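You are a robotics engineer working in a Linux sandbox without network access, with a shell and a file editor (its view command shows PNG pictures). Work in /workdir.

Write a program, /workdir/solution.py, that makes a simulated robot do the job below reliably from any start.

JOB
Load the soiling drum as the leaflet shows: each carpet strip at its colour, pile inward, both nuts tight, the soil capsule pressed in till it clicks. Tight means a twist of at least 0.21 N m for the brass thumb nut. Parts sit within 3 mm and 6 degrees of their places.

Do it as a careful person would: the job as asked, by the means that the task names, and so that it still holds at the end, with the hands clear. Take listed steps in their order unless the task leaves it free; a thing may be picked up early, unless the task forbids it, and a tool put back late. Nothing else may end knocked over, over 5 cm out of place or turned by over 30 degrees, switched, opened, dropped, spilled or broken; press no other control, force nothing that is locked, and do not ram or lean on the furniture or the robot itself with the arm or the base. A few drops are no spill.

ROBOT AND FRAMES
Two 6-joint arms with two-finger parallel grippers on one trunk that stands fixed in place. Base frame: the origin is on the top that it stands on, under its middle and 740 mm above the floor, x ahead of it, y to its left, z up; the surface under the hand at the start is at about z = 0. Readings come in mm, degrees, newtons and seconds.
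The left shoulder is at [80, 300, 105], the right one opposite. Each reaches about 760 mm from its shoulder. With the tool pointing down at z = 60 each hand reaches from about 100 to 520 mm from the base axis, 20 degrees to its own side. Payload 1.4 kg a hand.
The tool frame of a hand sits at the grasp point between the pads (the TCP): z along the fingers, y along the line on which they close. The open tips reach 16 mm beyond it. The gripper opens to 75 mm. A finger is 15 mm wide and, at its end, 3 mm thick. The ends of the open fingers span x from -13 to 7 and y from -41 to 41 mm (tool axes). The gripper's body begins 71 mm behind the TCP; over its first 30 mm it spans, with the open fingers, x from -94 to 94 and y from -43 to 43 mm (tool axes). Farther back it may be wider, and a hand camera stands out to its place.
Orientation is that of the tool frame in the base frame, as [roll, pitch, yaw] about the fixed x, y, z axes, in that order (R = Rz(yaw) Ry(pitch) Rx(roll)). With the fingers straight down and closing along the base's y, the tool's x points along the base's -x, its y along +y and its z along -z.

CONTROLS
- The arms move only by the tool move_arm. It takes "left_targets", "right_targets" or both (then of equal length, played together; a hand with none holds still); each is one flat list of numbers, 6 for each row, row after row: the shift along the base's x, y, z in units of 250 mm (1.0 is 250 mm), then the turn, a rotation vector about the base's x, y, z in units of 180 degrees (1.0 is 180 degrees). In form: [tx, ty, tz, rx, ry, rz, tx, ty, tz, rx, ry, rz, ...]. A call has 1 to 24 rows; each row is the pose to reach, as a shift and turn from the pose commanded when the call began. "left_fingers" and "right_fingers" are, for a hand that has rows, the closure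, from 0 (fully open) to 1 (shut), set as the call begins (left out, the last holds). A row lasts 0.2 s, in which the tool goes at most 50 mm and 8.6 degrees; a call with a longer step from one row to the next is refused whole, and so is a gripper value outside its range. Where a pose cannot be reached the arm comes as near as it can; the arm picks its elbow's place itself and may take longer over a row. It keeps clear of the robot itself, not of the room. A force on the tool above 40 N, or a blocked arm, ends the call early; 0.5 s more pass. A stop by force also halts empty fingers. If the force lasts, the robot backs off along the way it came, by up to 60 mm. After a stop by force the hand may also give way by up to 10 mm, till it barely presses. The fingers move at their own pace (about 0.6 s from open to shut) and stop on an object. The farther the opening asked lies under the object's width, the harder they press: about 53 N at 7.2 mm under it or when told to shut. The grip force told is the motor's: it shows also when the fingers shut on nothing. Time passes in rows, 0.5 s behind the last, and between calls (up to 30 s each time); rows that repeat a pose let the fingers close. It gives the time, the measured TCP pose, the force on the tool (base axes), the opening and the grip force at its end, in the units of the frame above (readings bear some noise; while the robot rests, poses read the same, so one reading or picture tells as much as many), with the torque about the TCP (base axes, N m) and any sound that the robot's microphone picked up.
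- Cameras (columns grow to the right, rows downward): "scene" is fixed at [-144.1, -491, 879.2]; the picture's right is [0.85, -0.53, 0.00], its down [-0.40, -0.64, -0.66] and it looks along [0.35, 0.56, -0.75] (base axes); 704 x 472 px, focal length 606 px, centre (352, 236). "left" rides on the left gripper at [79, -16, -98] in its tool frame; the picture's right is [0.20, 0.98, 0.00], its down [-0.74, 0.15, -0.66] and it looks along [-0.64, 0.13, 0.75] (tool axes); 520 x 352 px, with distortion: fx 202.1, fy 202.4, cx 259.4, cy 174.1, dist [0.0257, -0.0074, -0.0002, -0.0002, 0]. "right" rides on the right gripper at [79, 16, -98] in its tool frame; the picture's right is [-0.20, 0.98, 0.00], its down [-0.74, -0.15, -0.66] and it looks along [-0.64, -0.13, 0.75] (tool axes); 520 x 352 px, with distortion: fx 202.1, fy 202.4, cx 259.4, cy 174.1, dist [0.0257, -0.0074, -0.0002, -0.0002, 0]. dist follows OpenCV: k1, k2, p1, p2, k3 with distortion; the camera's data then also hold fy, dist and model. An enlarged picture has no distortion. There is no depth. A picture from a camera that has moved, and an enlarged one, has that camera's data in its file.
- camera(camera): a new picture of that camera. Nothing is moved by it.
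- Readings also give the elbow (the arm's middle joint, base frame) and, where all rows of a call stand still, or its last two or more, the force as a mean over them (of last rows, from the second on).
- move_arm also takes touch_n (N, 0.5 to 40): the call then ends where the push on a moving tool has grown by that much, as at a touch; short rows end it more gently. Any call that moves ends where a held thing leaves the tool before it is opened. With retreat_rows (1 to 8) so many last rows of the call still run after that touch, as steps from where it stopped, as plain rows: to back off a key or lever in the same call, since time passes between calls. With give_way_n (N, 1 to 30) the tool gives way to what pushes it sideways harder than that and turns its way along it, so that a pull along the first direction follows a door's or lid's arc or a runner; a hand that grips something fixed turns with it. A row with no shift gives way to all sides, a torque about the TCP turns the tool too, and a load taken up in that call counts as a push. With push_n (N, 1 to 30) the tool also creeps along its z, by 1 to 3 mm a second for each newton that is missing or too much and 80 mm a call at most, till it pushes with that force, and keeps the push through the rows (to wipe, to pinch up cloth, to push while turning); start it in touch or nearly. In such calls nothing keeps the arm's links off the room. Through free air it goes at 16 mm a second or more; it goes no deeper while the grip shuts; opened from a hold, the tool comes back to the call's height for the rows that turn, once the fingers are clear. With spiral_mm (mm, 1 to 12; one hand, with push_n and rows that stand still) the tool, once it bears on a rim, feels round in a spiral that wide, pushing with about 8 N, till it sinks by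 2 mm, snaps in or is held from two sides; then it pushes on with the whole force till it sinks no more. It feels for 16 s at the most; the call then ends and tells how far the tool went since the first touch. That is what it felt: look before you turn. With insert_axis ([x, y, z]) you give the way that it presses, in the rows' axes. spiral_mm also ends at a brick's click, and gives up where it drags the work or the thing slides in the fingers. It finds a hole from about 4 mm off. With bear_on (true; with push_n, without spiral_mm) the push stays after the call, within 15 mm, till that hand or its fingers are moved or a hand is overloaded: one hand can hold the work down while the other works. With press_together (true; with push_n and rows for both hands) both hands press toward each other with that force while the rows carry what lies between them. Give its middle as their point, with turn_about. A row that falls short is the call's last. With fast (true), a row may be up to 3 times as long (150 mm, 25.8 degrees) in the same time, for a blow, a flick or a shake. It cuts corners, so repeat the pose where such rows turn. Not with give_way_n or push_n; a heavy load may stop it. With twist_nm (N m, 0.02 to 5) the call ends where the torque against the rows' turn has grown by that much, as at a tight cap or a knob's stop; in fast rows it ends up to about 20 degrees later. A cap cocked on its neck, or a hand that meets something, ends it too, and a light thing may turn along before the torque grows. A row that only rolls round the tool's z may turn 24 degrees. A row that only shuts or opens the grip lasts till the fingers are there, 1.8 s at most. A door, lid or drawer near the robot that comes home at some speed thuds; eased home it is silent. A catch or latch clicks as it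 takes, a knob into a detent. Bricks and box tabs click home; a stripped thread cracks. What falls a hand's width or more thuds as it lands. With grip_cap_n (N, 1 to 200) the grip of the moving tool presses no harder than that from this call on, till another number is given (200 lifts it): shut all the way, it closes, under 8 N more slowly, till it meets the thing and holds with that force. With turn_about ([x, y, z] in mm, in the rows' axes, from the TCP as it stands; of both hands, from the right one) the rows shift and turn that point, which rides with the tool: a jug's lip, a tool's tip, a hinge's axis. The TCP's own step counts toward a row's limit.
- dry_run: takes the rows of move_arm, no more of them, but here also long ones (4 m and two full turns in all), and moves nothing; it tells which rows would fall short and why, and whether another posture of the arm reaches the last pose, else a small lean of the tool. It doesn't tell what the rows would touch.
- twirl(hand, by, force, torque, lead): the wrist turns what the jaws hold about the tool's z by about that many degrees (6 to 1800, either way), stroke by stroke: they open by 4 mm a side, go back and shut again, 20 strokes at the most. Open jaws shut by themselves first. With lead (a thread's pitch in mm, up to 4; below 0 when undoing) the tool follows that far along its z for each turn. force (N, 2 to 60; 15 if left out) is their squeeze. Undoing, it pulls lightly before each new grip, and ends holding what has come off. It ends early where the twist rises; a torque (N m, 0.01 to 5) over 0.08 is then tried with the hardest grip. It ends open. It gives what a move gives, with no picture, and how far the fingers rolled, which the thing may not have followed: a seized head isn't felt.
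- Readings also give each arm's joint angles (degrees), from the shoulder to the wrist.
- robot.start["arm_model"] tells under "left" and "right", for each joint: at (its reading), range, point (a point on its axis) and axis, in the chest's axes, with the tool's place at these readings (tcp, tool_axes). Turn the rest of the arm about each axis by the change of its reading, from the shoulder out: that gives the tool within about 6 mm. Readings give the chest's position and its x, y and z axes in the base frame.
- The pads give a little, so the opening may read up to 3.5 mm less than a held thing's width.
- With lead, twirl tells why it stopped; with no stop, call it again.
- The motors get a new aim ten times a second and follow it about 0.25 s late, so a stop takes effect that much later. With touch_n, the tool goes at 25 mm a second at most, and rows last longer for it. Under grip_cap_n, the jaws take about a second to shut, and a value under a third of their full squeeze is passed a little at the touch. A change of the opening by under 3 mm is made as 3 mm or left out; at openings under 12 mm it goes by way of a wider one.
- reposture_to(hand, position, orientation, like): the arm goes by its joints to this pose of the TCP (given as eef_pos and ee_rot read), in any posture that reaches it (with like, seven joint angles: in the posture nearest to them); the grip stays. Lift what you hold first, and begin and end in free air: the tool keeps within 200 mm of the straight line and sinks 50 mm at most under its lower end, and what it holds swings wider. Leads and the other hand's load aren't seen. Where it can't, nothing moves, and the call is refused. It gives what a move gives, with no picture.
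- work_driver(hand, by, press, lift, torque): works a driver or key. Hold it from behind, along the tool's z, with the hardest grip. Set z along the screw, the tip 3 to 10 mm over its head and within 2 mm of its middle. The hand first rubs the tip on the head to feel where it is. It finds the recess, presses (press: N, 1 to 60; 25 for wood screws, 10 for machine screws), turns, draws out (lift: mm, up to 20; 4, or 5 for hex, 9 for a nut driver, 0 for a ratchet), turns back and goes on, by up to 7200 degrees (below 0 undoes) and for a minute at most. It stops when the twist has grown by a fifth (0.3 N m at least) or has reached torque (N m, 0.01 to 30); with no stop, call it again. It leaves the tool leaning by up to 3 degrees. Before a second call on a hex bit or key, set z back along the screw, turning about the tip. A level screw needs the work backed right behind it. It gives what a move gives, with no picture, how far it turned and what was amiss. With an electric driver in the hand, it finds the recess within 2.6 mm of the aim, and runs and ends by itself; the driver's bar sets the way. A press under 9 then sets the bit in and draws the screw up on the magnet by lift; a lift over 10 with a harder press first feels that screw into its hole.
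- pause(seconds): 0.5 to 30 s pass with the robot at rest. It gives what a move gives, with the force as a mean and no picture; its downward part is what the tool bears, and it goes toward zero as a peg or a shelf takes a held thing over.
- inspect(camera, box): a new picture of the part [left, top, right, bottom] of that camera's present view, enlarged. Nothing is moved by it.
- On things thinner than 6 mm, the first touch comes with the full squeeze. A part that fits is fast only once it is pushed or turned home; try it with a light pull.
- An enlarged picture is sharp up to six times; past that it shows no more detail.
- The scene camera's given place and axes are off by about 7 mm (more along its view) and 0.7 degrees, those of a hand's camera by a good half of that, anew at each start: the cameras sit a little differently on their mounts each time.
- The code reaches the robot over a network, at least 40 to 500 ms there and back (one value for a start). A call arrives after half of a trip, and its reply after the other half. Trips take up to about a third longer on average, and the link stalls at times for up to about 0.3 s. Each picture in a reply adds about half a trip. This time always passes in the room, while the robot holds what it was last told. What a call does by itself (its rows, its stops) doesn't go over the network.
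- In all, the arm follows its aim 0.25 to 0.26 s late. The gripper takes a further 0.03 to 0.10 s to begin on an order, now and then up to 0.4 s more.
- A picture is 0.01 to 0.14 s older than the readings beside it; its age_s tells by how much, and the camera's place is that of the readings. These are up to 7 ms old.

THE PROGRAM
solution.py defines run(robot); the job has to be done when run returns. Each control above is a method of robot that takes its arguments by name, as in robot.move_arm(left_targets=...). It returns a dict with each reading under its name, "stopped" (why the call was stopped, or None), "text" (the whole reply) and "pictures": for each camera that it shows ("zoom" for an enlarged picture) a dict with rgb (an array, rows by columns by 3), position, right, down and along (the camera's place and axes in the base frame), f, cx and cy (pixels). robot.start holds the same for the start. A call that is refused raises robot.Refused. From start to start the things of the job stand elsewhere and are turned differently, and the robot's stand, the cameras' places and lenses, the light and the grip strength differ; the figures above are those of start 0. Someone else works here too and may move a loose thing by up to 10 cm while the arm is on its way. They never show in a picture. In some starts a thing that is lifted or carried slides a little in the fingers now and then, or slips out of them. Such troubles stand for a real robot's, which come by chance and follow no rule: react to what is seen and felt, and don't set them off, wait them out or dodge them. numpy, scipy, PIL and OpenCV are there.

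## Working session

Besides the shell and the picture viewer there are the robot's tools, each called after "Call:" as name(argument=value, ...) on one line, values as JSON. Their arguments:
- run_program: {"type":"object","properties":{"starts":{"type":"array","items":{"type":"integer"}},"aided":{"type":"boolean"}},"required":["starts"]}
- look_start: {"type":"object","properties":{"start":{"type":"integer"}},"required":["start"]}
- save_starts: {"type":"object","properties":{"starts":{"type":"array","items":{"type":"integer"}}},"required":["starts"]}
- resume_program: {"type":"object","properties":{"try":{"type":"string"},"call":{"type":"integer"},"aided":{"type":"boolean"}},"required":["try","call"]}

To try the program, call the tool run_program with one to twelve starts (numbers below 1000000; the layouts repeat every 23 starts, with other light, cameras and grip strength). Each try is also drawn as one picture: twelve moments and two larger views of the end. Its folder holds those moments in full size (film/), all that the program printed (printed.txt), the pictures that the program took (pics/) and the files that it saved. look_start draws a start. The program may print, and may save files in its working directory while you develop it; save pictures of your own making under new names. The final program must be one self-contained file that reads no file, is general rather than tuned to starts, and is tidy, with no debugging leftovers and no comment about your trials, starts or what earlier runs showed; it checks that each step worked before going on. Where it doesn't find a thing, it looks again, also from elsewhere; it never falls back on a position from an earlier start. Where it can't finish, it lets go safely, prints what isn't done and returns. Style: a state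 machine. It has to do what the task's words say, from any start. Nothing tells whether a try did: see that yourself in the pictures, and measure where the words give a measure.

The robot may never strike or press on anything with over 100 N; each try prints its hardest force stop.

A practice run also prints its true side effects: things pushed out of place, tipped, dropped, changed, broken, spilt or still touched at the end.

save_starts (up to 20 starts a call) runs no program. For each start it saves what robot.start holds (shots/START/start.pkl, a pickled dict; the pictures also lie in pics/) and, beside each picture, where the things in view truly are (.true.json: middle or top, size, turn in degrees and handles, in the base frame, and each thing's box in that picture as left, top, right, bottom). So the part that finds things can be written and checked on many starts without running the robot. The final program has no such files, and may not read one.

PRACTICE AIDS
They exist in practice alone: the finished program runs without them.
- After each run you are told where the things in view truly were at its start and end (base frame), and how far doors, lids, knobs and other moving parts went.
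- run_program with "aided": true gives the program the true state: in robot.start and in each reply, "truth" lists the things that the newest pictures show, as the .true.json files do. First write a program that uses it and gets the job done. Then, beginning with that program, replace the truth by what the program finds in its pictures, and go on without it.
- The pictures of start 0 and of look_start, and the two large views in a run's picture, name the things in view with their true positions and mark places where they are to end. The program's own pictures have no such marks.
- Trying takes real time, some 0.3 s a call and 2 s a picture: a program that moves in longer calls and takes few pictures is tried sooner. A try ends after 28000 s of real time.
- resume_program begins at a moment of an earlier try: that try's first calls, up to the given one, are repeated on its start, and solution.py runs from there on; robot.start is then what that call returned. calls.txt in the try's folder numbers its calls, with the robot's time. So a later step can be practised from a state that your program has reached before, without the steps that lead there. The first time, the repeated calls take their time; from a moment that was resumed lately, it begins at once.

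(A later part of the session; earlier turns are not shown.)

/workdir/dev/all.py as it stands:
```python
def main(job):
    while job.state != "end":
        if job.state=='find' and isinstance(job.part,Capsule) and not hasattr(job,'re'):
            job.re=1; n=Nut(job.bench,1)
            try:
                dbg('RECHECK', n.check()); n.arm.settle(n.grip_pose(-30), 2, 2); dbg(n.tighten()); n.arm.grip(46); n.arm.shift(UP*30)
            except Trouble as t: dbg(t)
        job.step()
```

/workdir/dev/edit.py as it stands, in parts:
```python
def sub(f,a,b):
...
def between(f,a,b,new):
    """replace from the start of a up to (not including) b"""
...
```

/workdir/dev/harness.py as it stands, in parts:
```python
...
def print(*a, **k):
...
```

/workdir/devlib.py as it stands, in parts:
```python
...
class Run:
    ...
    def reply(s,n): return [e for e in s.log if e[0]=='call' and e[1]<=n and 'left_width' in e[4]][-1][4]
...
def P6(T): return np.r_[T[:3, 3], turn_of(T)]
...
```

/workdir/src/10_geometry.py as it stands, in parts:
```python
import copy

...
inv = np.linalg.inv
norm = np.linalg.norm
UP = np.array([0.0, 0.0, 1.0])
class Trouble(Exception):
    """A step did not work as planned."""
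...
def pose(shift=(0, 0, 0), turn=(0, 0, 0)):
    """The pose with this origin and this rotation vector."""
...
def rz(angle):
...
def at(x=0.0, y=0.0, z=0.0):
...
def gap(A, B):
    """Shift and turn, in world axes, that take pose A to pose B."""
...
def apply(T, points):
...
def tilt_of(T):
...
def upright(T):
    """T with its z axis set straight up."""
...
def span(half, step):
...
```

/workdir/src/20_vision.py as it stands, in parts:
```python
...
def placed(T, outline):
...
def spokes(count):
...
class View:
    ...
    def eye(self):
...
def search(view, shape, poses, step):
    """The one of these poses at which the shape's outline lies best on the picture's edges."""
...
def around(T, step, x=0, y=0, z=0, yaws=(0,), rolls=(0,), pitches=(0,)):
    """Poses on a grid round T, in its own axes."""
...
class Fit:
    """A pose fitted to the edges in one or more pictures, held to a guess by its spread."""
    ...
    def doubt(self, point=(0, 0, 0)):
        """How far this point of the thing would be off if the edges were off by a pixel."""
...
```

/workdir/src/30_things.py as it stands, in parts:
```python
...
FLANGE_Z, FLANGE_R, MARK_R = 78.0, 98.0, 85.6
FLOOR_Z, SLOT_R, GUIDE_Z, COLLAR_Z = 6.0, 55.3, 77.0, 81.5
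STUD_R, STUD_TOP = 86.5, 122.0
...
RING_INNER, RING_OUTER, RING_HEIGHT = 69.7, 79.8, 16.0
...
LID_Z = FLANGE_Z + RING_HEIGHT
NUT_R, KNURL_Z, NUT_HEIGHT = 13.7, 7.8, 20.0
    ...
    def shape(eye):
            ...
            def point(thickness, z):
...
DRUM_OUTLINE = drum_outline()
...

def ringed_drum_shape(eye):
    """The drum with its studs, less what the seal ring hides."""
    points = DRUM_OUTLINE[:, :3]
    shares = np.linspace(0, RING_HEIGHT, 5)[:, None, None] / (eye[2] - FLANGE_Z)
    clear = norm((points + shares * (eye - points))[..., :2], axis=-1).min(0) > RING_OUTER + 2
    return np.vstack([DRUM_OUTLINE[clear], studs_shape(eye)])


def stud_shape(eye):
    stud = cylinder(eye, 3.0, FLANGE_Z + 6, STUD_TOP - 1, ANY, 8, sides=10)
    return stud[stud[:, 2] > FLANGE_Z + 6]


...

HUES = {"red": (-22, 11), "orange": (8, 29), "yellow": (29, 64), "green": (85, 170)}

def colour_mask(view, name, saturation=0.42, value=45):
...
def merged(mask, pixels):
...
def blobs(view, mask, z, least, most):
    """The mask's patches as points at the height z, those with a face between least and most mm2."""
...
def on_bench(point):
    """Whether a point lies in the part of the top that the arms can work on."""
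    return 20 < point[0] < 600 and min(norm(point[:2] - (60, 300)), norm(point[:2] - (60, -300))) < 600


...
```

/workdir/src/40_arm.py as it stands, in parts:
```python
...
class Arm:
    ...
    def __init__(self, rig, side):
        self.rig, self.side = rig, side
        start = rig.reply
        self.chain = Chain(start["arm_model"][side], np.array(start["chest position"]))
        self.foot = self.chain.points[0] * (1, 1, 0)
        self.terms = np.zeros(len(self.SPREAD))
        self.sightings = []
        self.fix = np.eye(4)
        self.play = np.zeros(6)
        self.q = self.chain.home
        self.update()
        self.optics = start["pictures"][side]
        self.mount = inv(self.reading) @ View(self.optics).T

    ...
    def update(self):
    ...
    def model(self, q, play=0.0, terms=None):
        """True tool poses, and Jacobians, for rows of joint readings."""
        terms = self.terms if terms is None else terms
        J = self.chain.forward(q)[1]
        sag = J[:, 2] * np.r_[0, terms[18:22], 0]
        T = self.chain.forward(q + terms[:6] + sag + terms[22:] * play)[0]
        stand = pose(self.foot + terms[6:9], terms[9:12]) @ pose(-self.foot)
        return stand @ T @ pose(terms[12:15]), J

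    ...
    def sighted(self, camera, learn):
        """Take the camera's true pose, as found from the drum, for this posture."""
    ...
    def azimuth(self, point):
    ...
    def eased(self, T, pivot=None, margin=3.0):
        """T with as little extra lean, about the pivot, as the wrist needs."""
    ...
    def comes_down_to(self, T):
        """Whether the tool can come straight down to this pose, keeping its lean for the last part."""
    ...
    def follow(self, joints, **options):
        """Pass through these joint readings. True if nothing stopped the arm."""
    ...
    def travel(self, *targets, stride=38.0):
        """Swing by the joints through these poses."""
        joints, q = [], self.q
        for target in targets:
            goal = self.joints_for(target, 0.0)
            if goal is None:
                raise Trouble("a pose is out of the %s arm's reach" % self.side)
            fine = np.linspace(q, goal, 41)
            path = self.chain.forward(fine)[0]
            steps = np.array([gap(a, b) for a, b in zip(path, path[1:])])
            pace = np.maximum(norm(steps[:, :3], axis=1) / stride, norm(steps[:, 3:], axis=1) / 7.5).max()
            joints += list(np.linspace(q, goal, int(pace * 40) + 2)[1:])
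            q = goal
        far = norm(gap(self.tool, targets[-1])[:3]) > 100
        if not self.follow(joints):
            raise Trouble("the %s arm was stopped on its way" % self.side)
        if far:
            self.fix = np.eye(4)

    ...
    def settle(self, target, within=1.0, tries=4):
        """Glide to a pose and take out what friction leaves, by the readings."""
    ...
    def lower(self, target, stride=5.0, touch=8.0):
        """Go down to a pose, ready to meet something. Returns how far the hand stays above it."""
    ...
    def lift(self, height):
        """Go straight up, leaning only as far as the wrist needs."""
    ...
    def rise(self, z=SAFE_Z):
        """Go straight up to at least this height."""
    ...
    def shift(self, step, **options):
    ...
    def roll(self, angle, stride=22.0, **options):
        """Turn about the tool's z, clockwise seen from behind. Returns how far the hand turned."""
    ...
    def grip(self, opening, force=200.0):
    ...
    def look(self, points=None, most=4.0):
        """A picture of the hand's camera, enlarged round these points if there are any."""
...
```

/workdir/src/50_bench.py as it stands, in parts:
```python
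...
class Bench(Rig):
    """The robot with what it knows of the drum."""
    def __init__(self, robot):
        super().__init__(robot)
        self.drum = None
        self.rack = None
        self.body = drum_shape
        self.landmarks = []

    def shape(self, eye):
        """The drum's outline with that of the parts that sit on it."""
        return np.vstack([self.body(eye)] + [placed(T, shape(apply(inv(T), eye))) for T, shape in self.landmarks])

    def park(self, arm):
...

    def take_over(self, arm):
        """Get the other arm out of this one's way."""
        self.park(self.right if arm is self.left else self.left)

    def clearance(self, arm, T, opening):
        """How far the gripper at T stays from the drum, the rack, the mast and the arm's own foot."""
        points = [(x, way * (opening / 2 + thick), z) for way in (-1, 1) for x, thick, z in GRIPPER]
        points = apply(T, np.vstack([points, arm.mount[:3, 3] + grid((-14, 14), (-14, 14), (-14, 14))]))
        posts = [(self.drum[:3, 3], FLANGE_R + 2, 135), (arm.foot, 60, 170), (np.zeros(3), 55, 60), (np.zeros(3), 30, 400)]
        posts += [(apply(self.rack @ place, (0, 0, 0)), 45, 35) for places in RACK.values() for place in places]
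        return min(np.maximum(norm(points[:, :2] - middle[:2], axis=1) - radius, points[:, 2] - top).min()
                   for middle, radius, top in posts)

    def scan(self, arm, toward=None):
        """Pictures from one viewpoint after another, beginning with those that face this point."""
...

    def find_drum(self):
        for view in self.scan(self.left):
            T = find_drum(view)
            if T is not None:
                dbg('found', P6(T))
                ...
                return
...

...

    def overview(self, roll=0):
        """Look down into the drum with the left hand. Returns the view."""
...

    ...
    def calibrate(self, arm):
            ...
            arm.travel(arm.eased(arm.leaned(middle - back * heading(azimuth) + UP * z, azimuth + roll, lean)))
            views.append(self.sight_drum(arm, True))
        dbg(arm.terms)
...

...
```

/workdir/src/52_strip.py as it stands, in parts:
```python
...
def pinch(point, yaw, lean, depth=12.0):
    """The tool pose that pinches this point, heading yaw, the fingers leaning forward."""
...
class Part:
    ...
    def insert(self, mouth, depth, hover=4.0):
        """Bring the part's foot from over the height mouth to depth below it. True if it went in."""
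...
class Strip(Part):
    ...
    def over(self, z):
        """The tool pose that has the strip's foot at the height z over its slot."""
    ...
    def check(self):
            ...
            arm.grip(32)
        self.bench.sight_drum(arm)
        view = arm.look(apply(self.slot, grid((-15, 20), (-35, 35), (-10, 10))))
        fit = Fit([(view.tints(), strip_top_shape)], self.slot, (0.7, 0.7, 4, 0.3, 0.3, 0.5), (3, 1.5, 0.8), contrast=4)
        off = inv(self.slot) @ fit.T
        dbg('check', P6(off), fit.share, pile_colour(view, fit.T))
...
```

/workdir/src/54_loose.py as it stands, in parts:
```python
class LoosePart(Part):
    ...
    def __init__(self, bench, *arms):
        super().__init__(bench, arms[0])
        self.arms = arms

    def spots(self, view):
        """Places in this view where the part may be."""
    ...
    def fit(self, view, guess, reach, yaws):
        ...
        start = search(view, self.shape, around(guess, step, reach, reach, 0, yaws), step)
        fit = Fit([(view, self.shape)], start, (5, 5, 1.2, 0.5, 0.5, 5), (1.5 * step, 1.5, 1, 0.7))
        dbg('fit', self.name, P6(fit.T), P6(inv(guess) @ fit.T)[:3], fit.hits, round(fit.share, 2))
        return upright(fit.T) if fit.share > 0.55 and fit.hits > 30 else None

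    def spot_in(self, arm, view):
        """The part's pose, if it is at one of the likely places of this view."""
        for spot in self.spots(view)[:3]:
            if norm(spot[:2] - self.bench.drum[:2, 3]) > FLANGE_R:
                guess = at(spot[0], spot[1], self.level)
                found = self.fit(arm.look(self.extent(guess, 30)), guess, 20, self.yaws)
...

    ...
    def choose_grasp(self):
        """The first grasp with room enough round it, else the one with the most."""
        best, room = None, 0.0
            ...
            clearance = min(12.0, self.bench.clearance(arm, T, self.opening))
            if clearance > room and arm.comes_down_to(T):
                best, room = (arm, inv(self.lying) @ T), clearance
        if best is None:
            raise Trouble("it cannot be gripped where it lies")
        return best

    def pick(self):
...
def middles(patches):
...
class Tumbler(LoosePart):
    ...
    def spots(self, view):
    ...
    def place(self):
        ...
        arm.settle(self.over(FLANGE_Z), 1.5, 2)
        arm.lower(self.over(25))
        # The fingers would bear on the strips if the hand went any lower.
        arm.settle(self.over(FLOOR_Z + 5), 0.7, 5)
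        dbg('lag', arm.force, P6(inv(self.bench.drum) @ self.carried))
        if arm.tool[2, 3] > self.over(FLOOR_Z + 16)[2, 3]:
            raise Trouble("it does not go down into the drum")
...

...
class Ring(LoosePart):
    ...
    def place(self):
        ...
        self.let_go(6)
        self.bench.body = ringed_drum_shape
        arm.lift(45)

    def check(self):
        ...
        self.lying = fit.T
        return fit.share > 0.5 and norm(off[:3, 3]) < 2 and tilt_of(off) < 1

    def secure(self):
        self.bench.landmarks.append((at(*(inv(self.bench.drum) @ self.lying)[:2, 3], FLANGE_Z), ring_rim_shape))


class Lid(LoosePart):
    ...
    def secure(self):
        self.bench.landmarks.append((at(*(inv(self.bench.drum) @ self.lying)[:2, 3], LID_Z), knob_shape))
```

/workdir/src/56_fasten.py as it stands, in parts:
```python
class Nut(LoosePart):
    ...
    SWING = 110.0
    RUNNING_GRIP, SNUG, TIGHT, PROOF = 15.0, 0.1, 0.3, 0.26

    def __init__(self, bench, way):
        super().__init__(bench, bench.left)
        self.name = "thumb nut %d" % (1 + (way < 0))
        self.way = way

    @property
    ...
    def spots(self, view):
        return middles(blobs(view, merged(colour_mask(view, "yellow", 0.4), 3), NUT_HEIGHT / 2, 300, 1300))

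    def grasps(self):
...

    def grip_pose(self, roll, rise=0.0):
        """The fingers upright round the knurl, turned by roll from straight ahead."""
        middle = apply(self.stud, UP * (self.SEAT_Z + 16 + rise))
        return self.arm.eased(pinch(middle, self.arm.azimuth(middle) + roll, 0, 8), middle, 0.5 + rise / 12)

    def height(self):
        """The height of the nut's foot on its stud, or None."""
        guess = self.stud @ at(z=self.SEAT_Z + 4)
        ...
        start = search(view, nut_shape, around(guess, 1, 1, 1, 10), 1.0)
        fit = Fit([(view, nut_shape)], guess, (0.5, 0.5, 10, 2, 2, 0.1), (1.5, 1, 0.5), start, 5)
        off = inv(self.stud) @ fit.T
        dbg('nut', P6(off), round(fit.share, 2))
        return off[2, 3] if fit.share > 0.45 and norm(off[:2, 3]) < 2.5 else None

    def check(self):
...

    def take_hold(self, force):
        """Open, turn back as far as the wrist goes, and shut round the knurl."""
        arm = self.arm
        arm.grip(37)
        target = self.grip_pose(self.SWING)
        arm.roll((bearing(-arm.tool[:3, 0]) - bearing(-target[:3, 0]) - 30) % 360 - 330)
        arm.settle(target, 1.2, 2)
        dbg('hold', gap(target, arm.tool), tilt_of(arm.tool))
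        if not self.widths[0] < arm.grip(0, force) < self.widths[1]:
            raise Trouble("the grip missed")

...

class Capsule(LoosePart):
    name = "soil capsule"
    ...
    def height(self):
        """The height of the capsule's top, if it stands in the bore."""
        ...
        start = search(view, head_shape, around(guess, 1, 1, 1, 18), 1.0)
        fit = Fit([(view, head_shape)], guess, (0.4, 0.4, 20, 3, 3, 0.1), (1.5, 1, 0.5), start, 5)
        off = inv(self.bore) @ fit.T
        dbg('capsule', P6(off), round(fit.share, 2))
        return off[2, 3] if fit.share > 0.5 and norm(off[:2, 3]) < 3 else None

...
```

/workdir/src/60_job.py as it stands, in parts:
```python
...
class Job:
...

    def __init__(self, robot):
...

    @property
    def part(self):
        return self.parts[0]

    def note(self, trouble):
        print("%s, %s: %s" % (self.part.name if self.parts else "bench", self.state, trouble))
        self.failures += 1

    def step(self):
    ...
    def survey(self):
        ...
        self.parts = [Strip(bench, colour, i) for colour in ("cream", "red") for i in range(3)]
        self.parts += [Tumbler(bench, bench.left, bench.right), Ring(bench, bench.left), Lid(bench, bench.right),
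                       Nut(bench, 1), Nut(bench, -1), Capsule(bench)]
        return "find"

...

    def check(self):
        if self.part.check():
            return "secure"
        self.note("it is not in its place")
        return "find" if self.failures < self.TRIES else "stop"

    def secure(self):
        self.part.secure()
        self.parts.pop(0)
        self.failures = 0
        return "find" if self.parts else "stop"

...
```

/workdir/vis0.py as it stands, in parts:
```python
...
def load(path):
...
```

```bash
cd /workdir && cat > /tmp/e3.py <<'E'
import sys; sys.path.insert(0,'dev')
from edit import *
A='40_arm.py'; B='50_bench.py'; S='52_strip.py'; L='54_loose.py'; F='56_fasten.py'; J='60_job.py'; T='30_things.py'
# ---- arm
sub(A,'self.foot = self.chain.points[0] * (1, 1, 0)','self.root = self.chain.points[0] * (1, 1, 0)')
sub(A,'stand = pose(self.foot + terms[6:9], terms[9:12]) @ pose(-self.foot)','stand = pose(self.root + terms[6:9], terms[9:12]) @ pose(-self.root)')
sub(A,'''    @property
    def tool(self):''','''    @property
    def foot(self):
        return self.root + self.terms[6:9] * (1, 1, 0)

    @property
    def tool(self):''')
sub(A,'''        if not self.follow(joints):
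            raise Trouble("the %s arm was stopped on its way" % self.side)''','''        if not self.follow(joints) or norm(gap(self.tool, targets[-1])[:3]) > 30:
            raise Trouble("the %s arm was stopped on its way" % self.side)''')
# ---- things
between(T,'def ringed_drum_shape(eye):','def stud_shape','''def ringed_drum_shape(eye):
    """The drum, less what the seal ring hides."""
    points = DRUM_OUTLINE[:, :3]
    shares = np.linspace(0, RING_HEIGHT, 5)[:, None, None] / (eye[2] - FLANGE_Z)
    return DRUM_OUTLINE[norm((points + shares * (eye - points))[..., :2], axis=-1).min(0) > RING_OUTER + 2]


''')
sub(T,'return 20 < point[0] < 600 and','return -40 < point[0] < 600 and')
sub(T,'"yellow": (29, 64)','"yellow": (29, 68)')
# ---- bench
sub(B,'''        self.body = drum_shape
        self.landmarks = []
''','''        self.landmarks = {"drum": (np.eye(4), drum_shape)}
''')
sub(B,'return np.vstack([self.body(eye)] + [placed(T, shape(apply(inv(T), eye))) for T, shape in self.landmarks])',
      'return np.vstack([placed(T, shape(apply(inv(T), eye))) for T, shape in self.landmarks.values()])')
sub(B,'''    def take_over(self, arm):
        """Get the other arm out of this one's way."""
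        self.park(self.right if arm is self.left else self.left)
''','''    def other(self, arm):
        return self.right if arm is self.left else self.left

    def take_over(self, arm):
        """Get the other arm out of this one's way."""
        self.park(self.other(arm))
''')
sub(B,"the rack, the mast and the arm's own foot.","the rack, the mast and the arms' feet.")
sub(B,'''        posts = [(self.drum[:3, 3], FLANGE_R + 2, 135), (arm.foot, 60, 170), (np.zeros(3), 55, 60), (np.zeros(3), 30, 400)]
''','''        mast = np.mean([a.foot - a.root for a in (self.left, self.right)], 0)
        posts = [(self.drum[:3, 3], FLANGE_R + 2, 135), (mast, 55, 60), (mast, 30, 400),
                 (arm.foot, 60, 170), (self.other(arm).foot, 85, 400)]
''')
between(B,'    def find_drum(self):','    def overview(','''    def spot_drum(self, arm, view):
        """Correct the arm's pose roughly by the drum's marks. True if they are in this view."""
        T = find_drum(view)
        if T is None:
            return False
        dbg('found', arm.side, P6(T))
        if self.drum is None:
            self.drum = at(z=-T[2, 3]) @ upright(T)
        T = max((T @ rz(a) for a in (0, 120, 240)), key=lambda T: T[:3, 0] @ self.drum[:3, 0])
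        arm.sighted(self.drum @ inv(T) @ view.T, False)
        return True

    def find_drum(self):
        if not any(self.spot_drum(self.left, view) for view in self.scan(self.left)):
            raise Trouble("the drum is not found")

    def sight_drum(self, arm, learn=False):
        """Look at the drum and correct the arm's pose by it. Returns the view."""
        for wide in (False, True):
            view = arm.look(apply(self.drum, spokes(12) * (FLANGE_R + (40 if wide else 10)) + UP * FLANGE_Z))
            start = self.drum
            if wide:
                start = search(view, self.shape, around(self.drum, 4, 40, 40, 20, span(4, 4)), 4)
            fit = Fit([(view, self.shape)], self.drum, (20, 20, 20, 4, 4, 4), (6, 3, 1.5, 0.8, 0.5), start)
            off = norm(gap(self.drum @ at(z=FLANGE_Z), fit.T @ at(z=FLANGE_Z)))
            dbg('drum', arm.side, gap(self.drum, fit.T), fit.hits, round(fit.share, 2), round(fit.doubt((0, 0, 78)), 2))
            if fit.hits > 70 and fit.share > (0.33 if off < 3.5 else 0.5):
                view.T = self.drum @ inv(fit.T) @ view.T
                arm.sighted(view.T, learn)
                return view
        raise Trouble("the drum is not seen clearly")

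''')
sub(B,'''            views.append(self.sight_drum(arm, True))''','''            if not views:
                self.spot_drum(arm, arm.look())
            views.append(self.sight_drum(arm, True))''')
# ---- loose
sub(L,'''        self.arms = arms
''','''        self.arms = arms
        self.tried = []
''')
sub(L,'(1.5 * step, 1.5, 1, 0.7))','(3.5, 2.2, 1.5, 1, 0.7))')
sub(L,'if fit.share > 0.55 and fit.hits > 30 else None','if fit.share > 0.42 and fit.hits > 24 else None')
sub(L,'''        """The first grasp with room enough round it, else the one with the most."""''','''        """The first untried grasp with room enough round it, else the one with the most."""''')
sub(L,'''            if clearance > room and arm.comes_down_to(T):
                best, room = (arm, inv(self.lying) @ T), clearance
        if best is None:
            raise Trouble("it cannot be gripped where it lies")
        return best
''','''            fresh = all(other is not arm or norm(gap(T, tried)) > 5 for other, tried in self.tried)
            if fresh and clearance > room and arm.comes_down_to(T):
                best, room = (arm, T), clearance
        self.tried = [] if best is None else self.tried + [best]
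        if best is None:
            raise Trouble("it cannot be gripped where it lies")
        return best[0], inv(self.lying) @ best[1]
''')
sub(L,'''        arm.lower(self.over(25))
''','''        arm.lower(self.over(FLOOR_Z + 16))
        with contextlib.suppress(Trouble):
            self.bench.sight_drum(arm)
''')
sub('10_geometry.py','import copy','import contextlib\nimport copy')
sub(L,'self.over(FLOOR_Z + 5), 0.7, 5)','self.over(FLOOR_Z + 4), 0.7, 5)')
sub(L,'if arm.tool[2, 3] > self.over(FLOOR_Z + 16)[2, 3]:','if arm.tool[2, 3] > self.over(FLOOR_Z + 14)[2, 3]:')
sub(L,'''        self.bench.body = ringed_drum_shape
''','''        self.bench.landmarks["drum"] = np.eye(4), ringed_drum_shape
        self.bench.landmarks.update({way: (at(0, way * STUD_R), stud_shape) for way in (-1, 1)})
''')
sub(L,'self.bench.landmarks.append((at(*(inv(self.bench.drum) @ self.lying)[:2, 3], FLANGE_Z), ring_rim_shape))',
      'self.bench.landmarks["ring"] = at(*(inv(self.bench.drum) @ self.lying)[:2, 3], FLANGE_Z), ring_rim_shape')
sub(L,'self.bench.landmarks.append((at(*(inv(self.bench.drum) @ self.lying)[:2, 3], LID_Z), knob_shape))',
      'self.bench.landmarks["lid"] = at(*(inv(self.bench.drum) @ self.lying)[:2, 3], LID_Z), lid_body_shape')
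sub(L,'return fit.share > 0.5 and norm(off[:3, 3]) < 2 and tilt_of(off) < 1','return fit.share > 0.4 and norm(off[:3, 3]) < 2.8 and tilt_of(off) < 1.2')
# ---- nut
sub(F,'RUNNING_GRIP, SNUG, TIGHT, PROOF = 15.0, 0.1, 0.3, 0.26','RUNNING_GRIP, SNUG, TIGHT = 15.0, 0.1, 0.3')
sub(F,'''    def __init__(self, bench, way):
        super().__init__(bench, bench.left)
        self.name = "thumb nut %d" % (1 + (way < 0))
        self.way = way
''','''    def __init__(self, bench, first=None):
        super().__init__(bench, bench.left)
        self.name = "thumb nut %d" % (2 if first else 1)
        self.way = -1 if first else 1
        self.pair = [first, self] if first else []
''')
sub(J,'''        self.parts += [Tumbler(bench, bench.left, bench.right), Ring(bench, bench.left), Lid(bench, bench.right),
                       Nut(bench, 1), Nut(bench, -1), Capsule(bench)]''','''        self.parts += [Tumbler(bench, bench.left, bench.right), Ring(bench, bench.left), Lid(bench, bench.right), Nut(bench)]
        self.parts += [Nut(bench, self.parts[-1]), Capsule(bench)]''')
sub(F,'''        return middles(blobs(view, merged(colour_mask(view, "yellow", 0.4), 3), NUT_HEIGHT / 2, 300, 1300))
''','''        """Yellow patches, then pale ones, as the brass may glare."""
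        masks = [merged(colour_mask(view, "yellow", saturation), 3) for saturation in (0.4, 0.2)]
        return [spot for mask in masks for spot in middles(blobs(view, mask, NUT_HEIGHT / 2, 300, 1300))]
''')
sub(L,'''        for spot in self.spots(view)[:3]:
            if norm(spot[:2] - self.bench.drum[:2, 3]) > FLANGE_R:
''','''        seen = [self.bench.drum[:3, 3]]
        for spot in self.spots(view):
            if len(seen) < 5 and norm(spot[:2] - seen[0][:2]) > FLANGE_R and norm(np.array(seen) - spot, axis=1).min() > 12:
                seen.append(spot)
''')
between(F,'    def grip_pose(self','    def height(self):\n        """The height of the nut','''    def grip_pose(self, roll, rise=0.0):
        """The fingers round the knurl, turned by roll from straight ahead, and as upright as the wrist allows."""
        middle = apply(self.stud, UP * (self.SEAT_Z + 15 + rise))
        return self.arm.eased(pinch(middle, self.arm.azimuth(middle), 0, 8), middle, 1.5) @ rz(-roll)

''')
between(F,'    def check(self):\n        arm = self.arm\n        self.bench.take_over(arm)','    def take_hold','''    def check(self):
        arm = self.arm
        self.bench.take_over(arm)
        arm.rise()
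        arm.travel(self.grip_pose(-30 * self.way, 38))
        arm.grip(self.opening)
        self.bench.sight_drum(arm)
        return self.height() is not None

''')
sub(F,'''        arm.grip(37)
        target = self.grip_pose(self.SWING)
''','''        target = self.grip_pose(self.SWING)
        if arm.tool[2, 3] > target[2, 3] + 15:
            arm.settle(self.grip_pose(-30 * self.way), 2, 2)
        arm.grip(37)
''')
between(F,'    def secure(self):\n        """Run the nut down','class Capsule','''    def run_down(self):
        """Spin the nut with a light grip till it is snug."""
        for stroke in range(12):
            self.take_hold(self.RUNNING_GRIP)
            if stroke < 2:
                self.arm.shift(-UP * 3)
            turned = self.arm.roll(2 * self.SWING, twist_nm=self.SNUG)
            dbg('stroke', turned, P6(inv(self.stud) @ self.arm.tool)[:3], self.bench.reply['left_torque'])
            if self.bench.reply["stopped"]:
                break

    def tighten(self):
        """Twist the nut with a hard grip till it stays put under the full twist. True if it turned at all."""
        arm = self.arm
        for count in range(8):
            self.take_hold(200.0)
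            turned = arm.roll(66, 3, twist_nm=self.TIGHT)
            dbg('tighten', self.name, turned, self.bench.reply['left_torque'], (self.bench.reply['stopped'] or '')[:50])
            if turned < 5 and "torque" in (self.bench.reply["stopped"] or ""):
                break
        else:
            raise Trouble("it does not get tight")
        arm.grip(self.opening)
        arm.lift(30)
        if not self.check() or self.height() > self.SEAT_Z + 3:
            raise Trouble("it is not down on the lid")
        return count > 0

    def secure(self):
        """Each nut presses the seal and may slacken the other, so they are twisted in turn till one stays put."""
        self.run_down()
        self.tighten()
        self.bench.landmarks[self.way] = at(0, self.way * STUD_R, self.SEAT_Z), nut_shape
        for nut in self.pair * 3:
            if not nut.check():
                raise Trouble("%s is not on its stud" % nut.name)
            if not nut.tighten():
                break


''')
sub(F,'''        return off[2, 3] if fit.share > 0.45 and norm(off[:2, 3]) < 2.5 else None
''','''        return off[2, 3] if fit.share > 0.4 and norm(off[:2, 3]) < 2.5 else None
''')
sub(F,'''        self.bench.sight_drum(arm)
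        return self.height() is not None
''','''        self.bench.sight_drum(arm)
        self.foot_z = self.height()
        return self.foot_z is not None
''')
sub(F,'if not self.check() or self.height() > self.SEAT_Z + 3:','if not self.check() or self.foot_z > self.SEAT_Z + 3:')
sub(F,'''        self.pair = [first, self] if first else []
''','''        self.pair = [first, self] if first else []
        self.foot_z = None
''')
sub(F,'(0.5, 0.5, 10, 2, 2, 0.1), (1.5, 1, 0.5), start, 5)','(0.8, 0.8, 10, 2, 2, 0.1), (1.5, 1, 0.7), start, 5)')
sub(F,'(0.4, 0.4, 20, 3, 3, 0.1), (1.5, 1, 0.5), start, 5)','(0.8, 0.8, 20, 3, 3, 0.1), (1.5, 1, 0.8), start, 5)')
sub(F,'if fit.share > 0.5 and norm(off[:2, 3]) < 3 else None','if fit.share > 0.35 and norm(off[:2, 3]) < 4 else None')
open('dev/all.py','w').write('def main(job):\n    while job.state != "end":\n        job.step()\n')
E
python3 /tmp/e3.py && python3 build.py all && cat > t12.py <<'E'
from devlib import *
def dbg(*a): pass
import devlib; devlib.dbg=dbg
class R: pass
st=pickle.load(open('shots/3/start.pkl','rb'))
r=R(); r.start=st
b=Bench(r); b.drum=at(295,110); b.rack=at(358,375)@rz(-90)
from concurrent.futures import ProcessPoolExecutor
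def one(a):
    kind,x,y,yaw=a
    p={'t':lambda:Tumbler(b,b.left,b.right),'n':lambda:Nut(b),'l':lambda:Lid(b,b.right),'r':lambda:Ring(b,b.left)}[kind]()
    p.lying=at(x,y)@rz(yaw)
    try:
        arm,g=p.choose_grasp(); T=p.lying@g
        return '%s%02d'%(arm.side[0],round(tilt_of(T)))+('!' if b.clearance(arm,T,p.opening)<8 else ' ')
    except Trouble: return '--- '
def table(kind,xs,ys,yaws):
    with ProcessPoolExecutor(8) as ex:
        res=iter(ex.map(one,[(kind,x,y,w) for x in xs for y in ys for w in yaws]))
        print(kind,'y:',list(ys))
        for x in xs: print('%4d'%x,'|'.join(''.join(next(res) for w in yaws) for y in ys))
if __name__=='__main__':
    table('t',range(30,311,56),range(-10,-351,-68),(0,30,60,90))
    table('n',range(0,341,42),range(150,-281,-43),(0,))
    table('l',range(270,471,40),range(-30,-271,-40),(0,))
    table('r',range(170,591,60),range(450,681,45),(0,))
E
nproc; time python3 t12.py
```

```text
2
t y: [-10, -78, -146, -214, -282, -350]
  30 --- --- --- --- |--- l00 r23 --- |l23 l23 l23 r23 |r00!--- --- --- |--- --- --- --- |--- --- --- --- 
  86 l23 r06!--- l06 |r23 l23 l23 l23 |l23 l15 l23 r23 |--- --- --- r00!|--- --- --- --- |--- --- --- --- 
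 142 l23 r23 r23 l23 |l23 l23 l23 l23 |l23 l23 l23 r23 |r06 r00 r15 r06 |--- --- --- --- |--- --- --- --- 
 198 r06 l15 --- l29!|l23 l23 l23 l23 |l23 l23 l23 l23 |l23 l23 r23 r06 |r23 r23 r15 r15 |r23 r15 r15 r23 
 254 --- --- --- --- |l23 l23 l23 l23 |l23 l23 l23 l23 |l23 r23 r23 r23 |r23 r23 r15 r23 |r23 r23 r15 r23 
 310 --- --- --- --- |r29 l23 l23 l23 |l23 l23 l23 l23 |r23 r23 r23 r23 |r23 r23 r23 r23 |r23 r23 r23 r23 
n y: [150, 107, 64, 21, -22, -65, -108, -151, -194, -237, -280]
   0 l08 |l08 |--- |--- |--- |--- |l08 |l08 |l40 |--- |--- 
  42 l08 |l08 |l24 |--- |--- |l00!|l08 |l08 |--- |--- |--- 
  84 l08 |l08 |l08 |l40!|l32 |l08 |l08 |l08 |--- |--- |--- 
 126 l08 |l08 |l08 |l08 |l08 |l08 |l08 |l08 |l40 |--- |--- 
 168 l40 |l40 |--- |l08 |l08 |l08 |l08 |l08 |l16 |l40 |--- 
 210 --- |--- |--- |--- |l08 |l08 |l08 |l08 |l16 |l24 |l32 
 252 --- |--- |--- |--- |l00!|l08 |l08 |l08 |l16 |l32 |l40 
 294 --- |--- |--- |--- |--- |l08 |l08 |l16 |l24 |l32 |l40 
 336 --- |--- |--- |--- |l00!|l08 |l08 |l16 |l24 |l32 |--- 
l y: [-30, -70, -110, -150, -190, -230, -270]
 270 --- |r25 |r25 |r25 |r25 |r25 |r25 
 310 --- |r25 |r25 |r25 |r25 |r25 |r25 
 350 r25!|r25 |r25 |r25 |r25 |r25 |r25 
 390 r25 |r25 |r25 |r25 |r25 |r25 |r25 
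 430 r25 |r25 |r25 |r25 |r25 |r25 |r25 
 470 r25 |r25 |r25 |r25 |r25 |r25 |r25 
r y: [450, 495, 540, 585, 630, 675]
 170 l00 |l00 |l00 |l00 |l00 |l00 
 230 l00 |l00 |l00 |l00 |l00 |l00 
 290 l00 |l00 |l00 |l00 |l00 |l00 
 350 l00!|l00 |l00 |l00 |l00 |l00 
 410 --- |--- |l10 |l00 |l00 |l00 
 470 l10!|l10 |l10 |l00 |l00 |l00 
 530 l10 |l10 |l10 |l00 |l20 |l30 
 590 l10 |l10 |l20 |l30 |l30 |--- 
real	0m16.154s
user	0m31.380s
sys	0m0.244s
```

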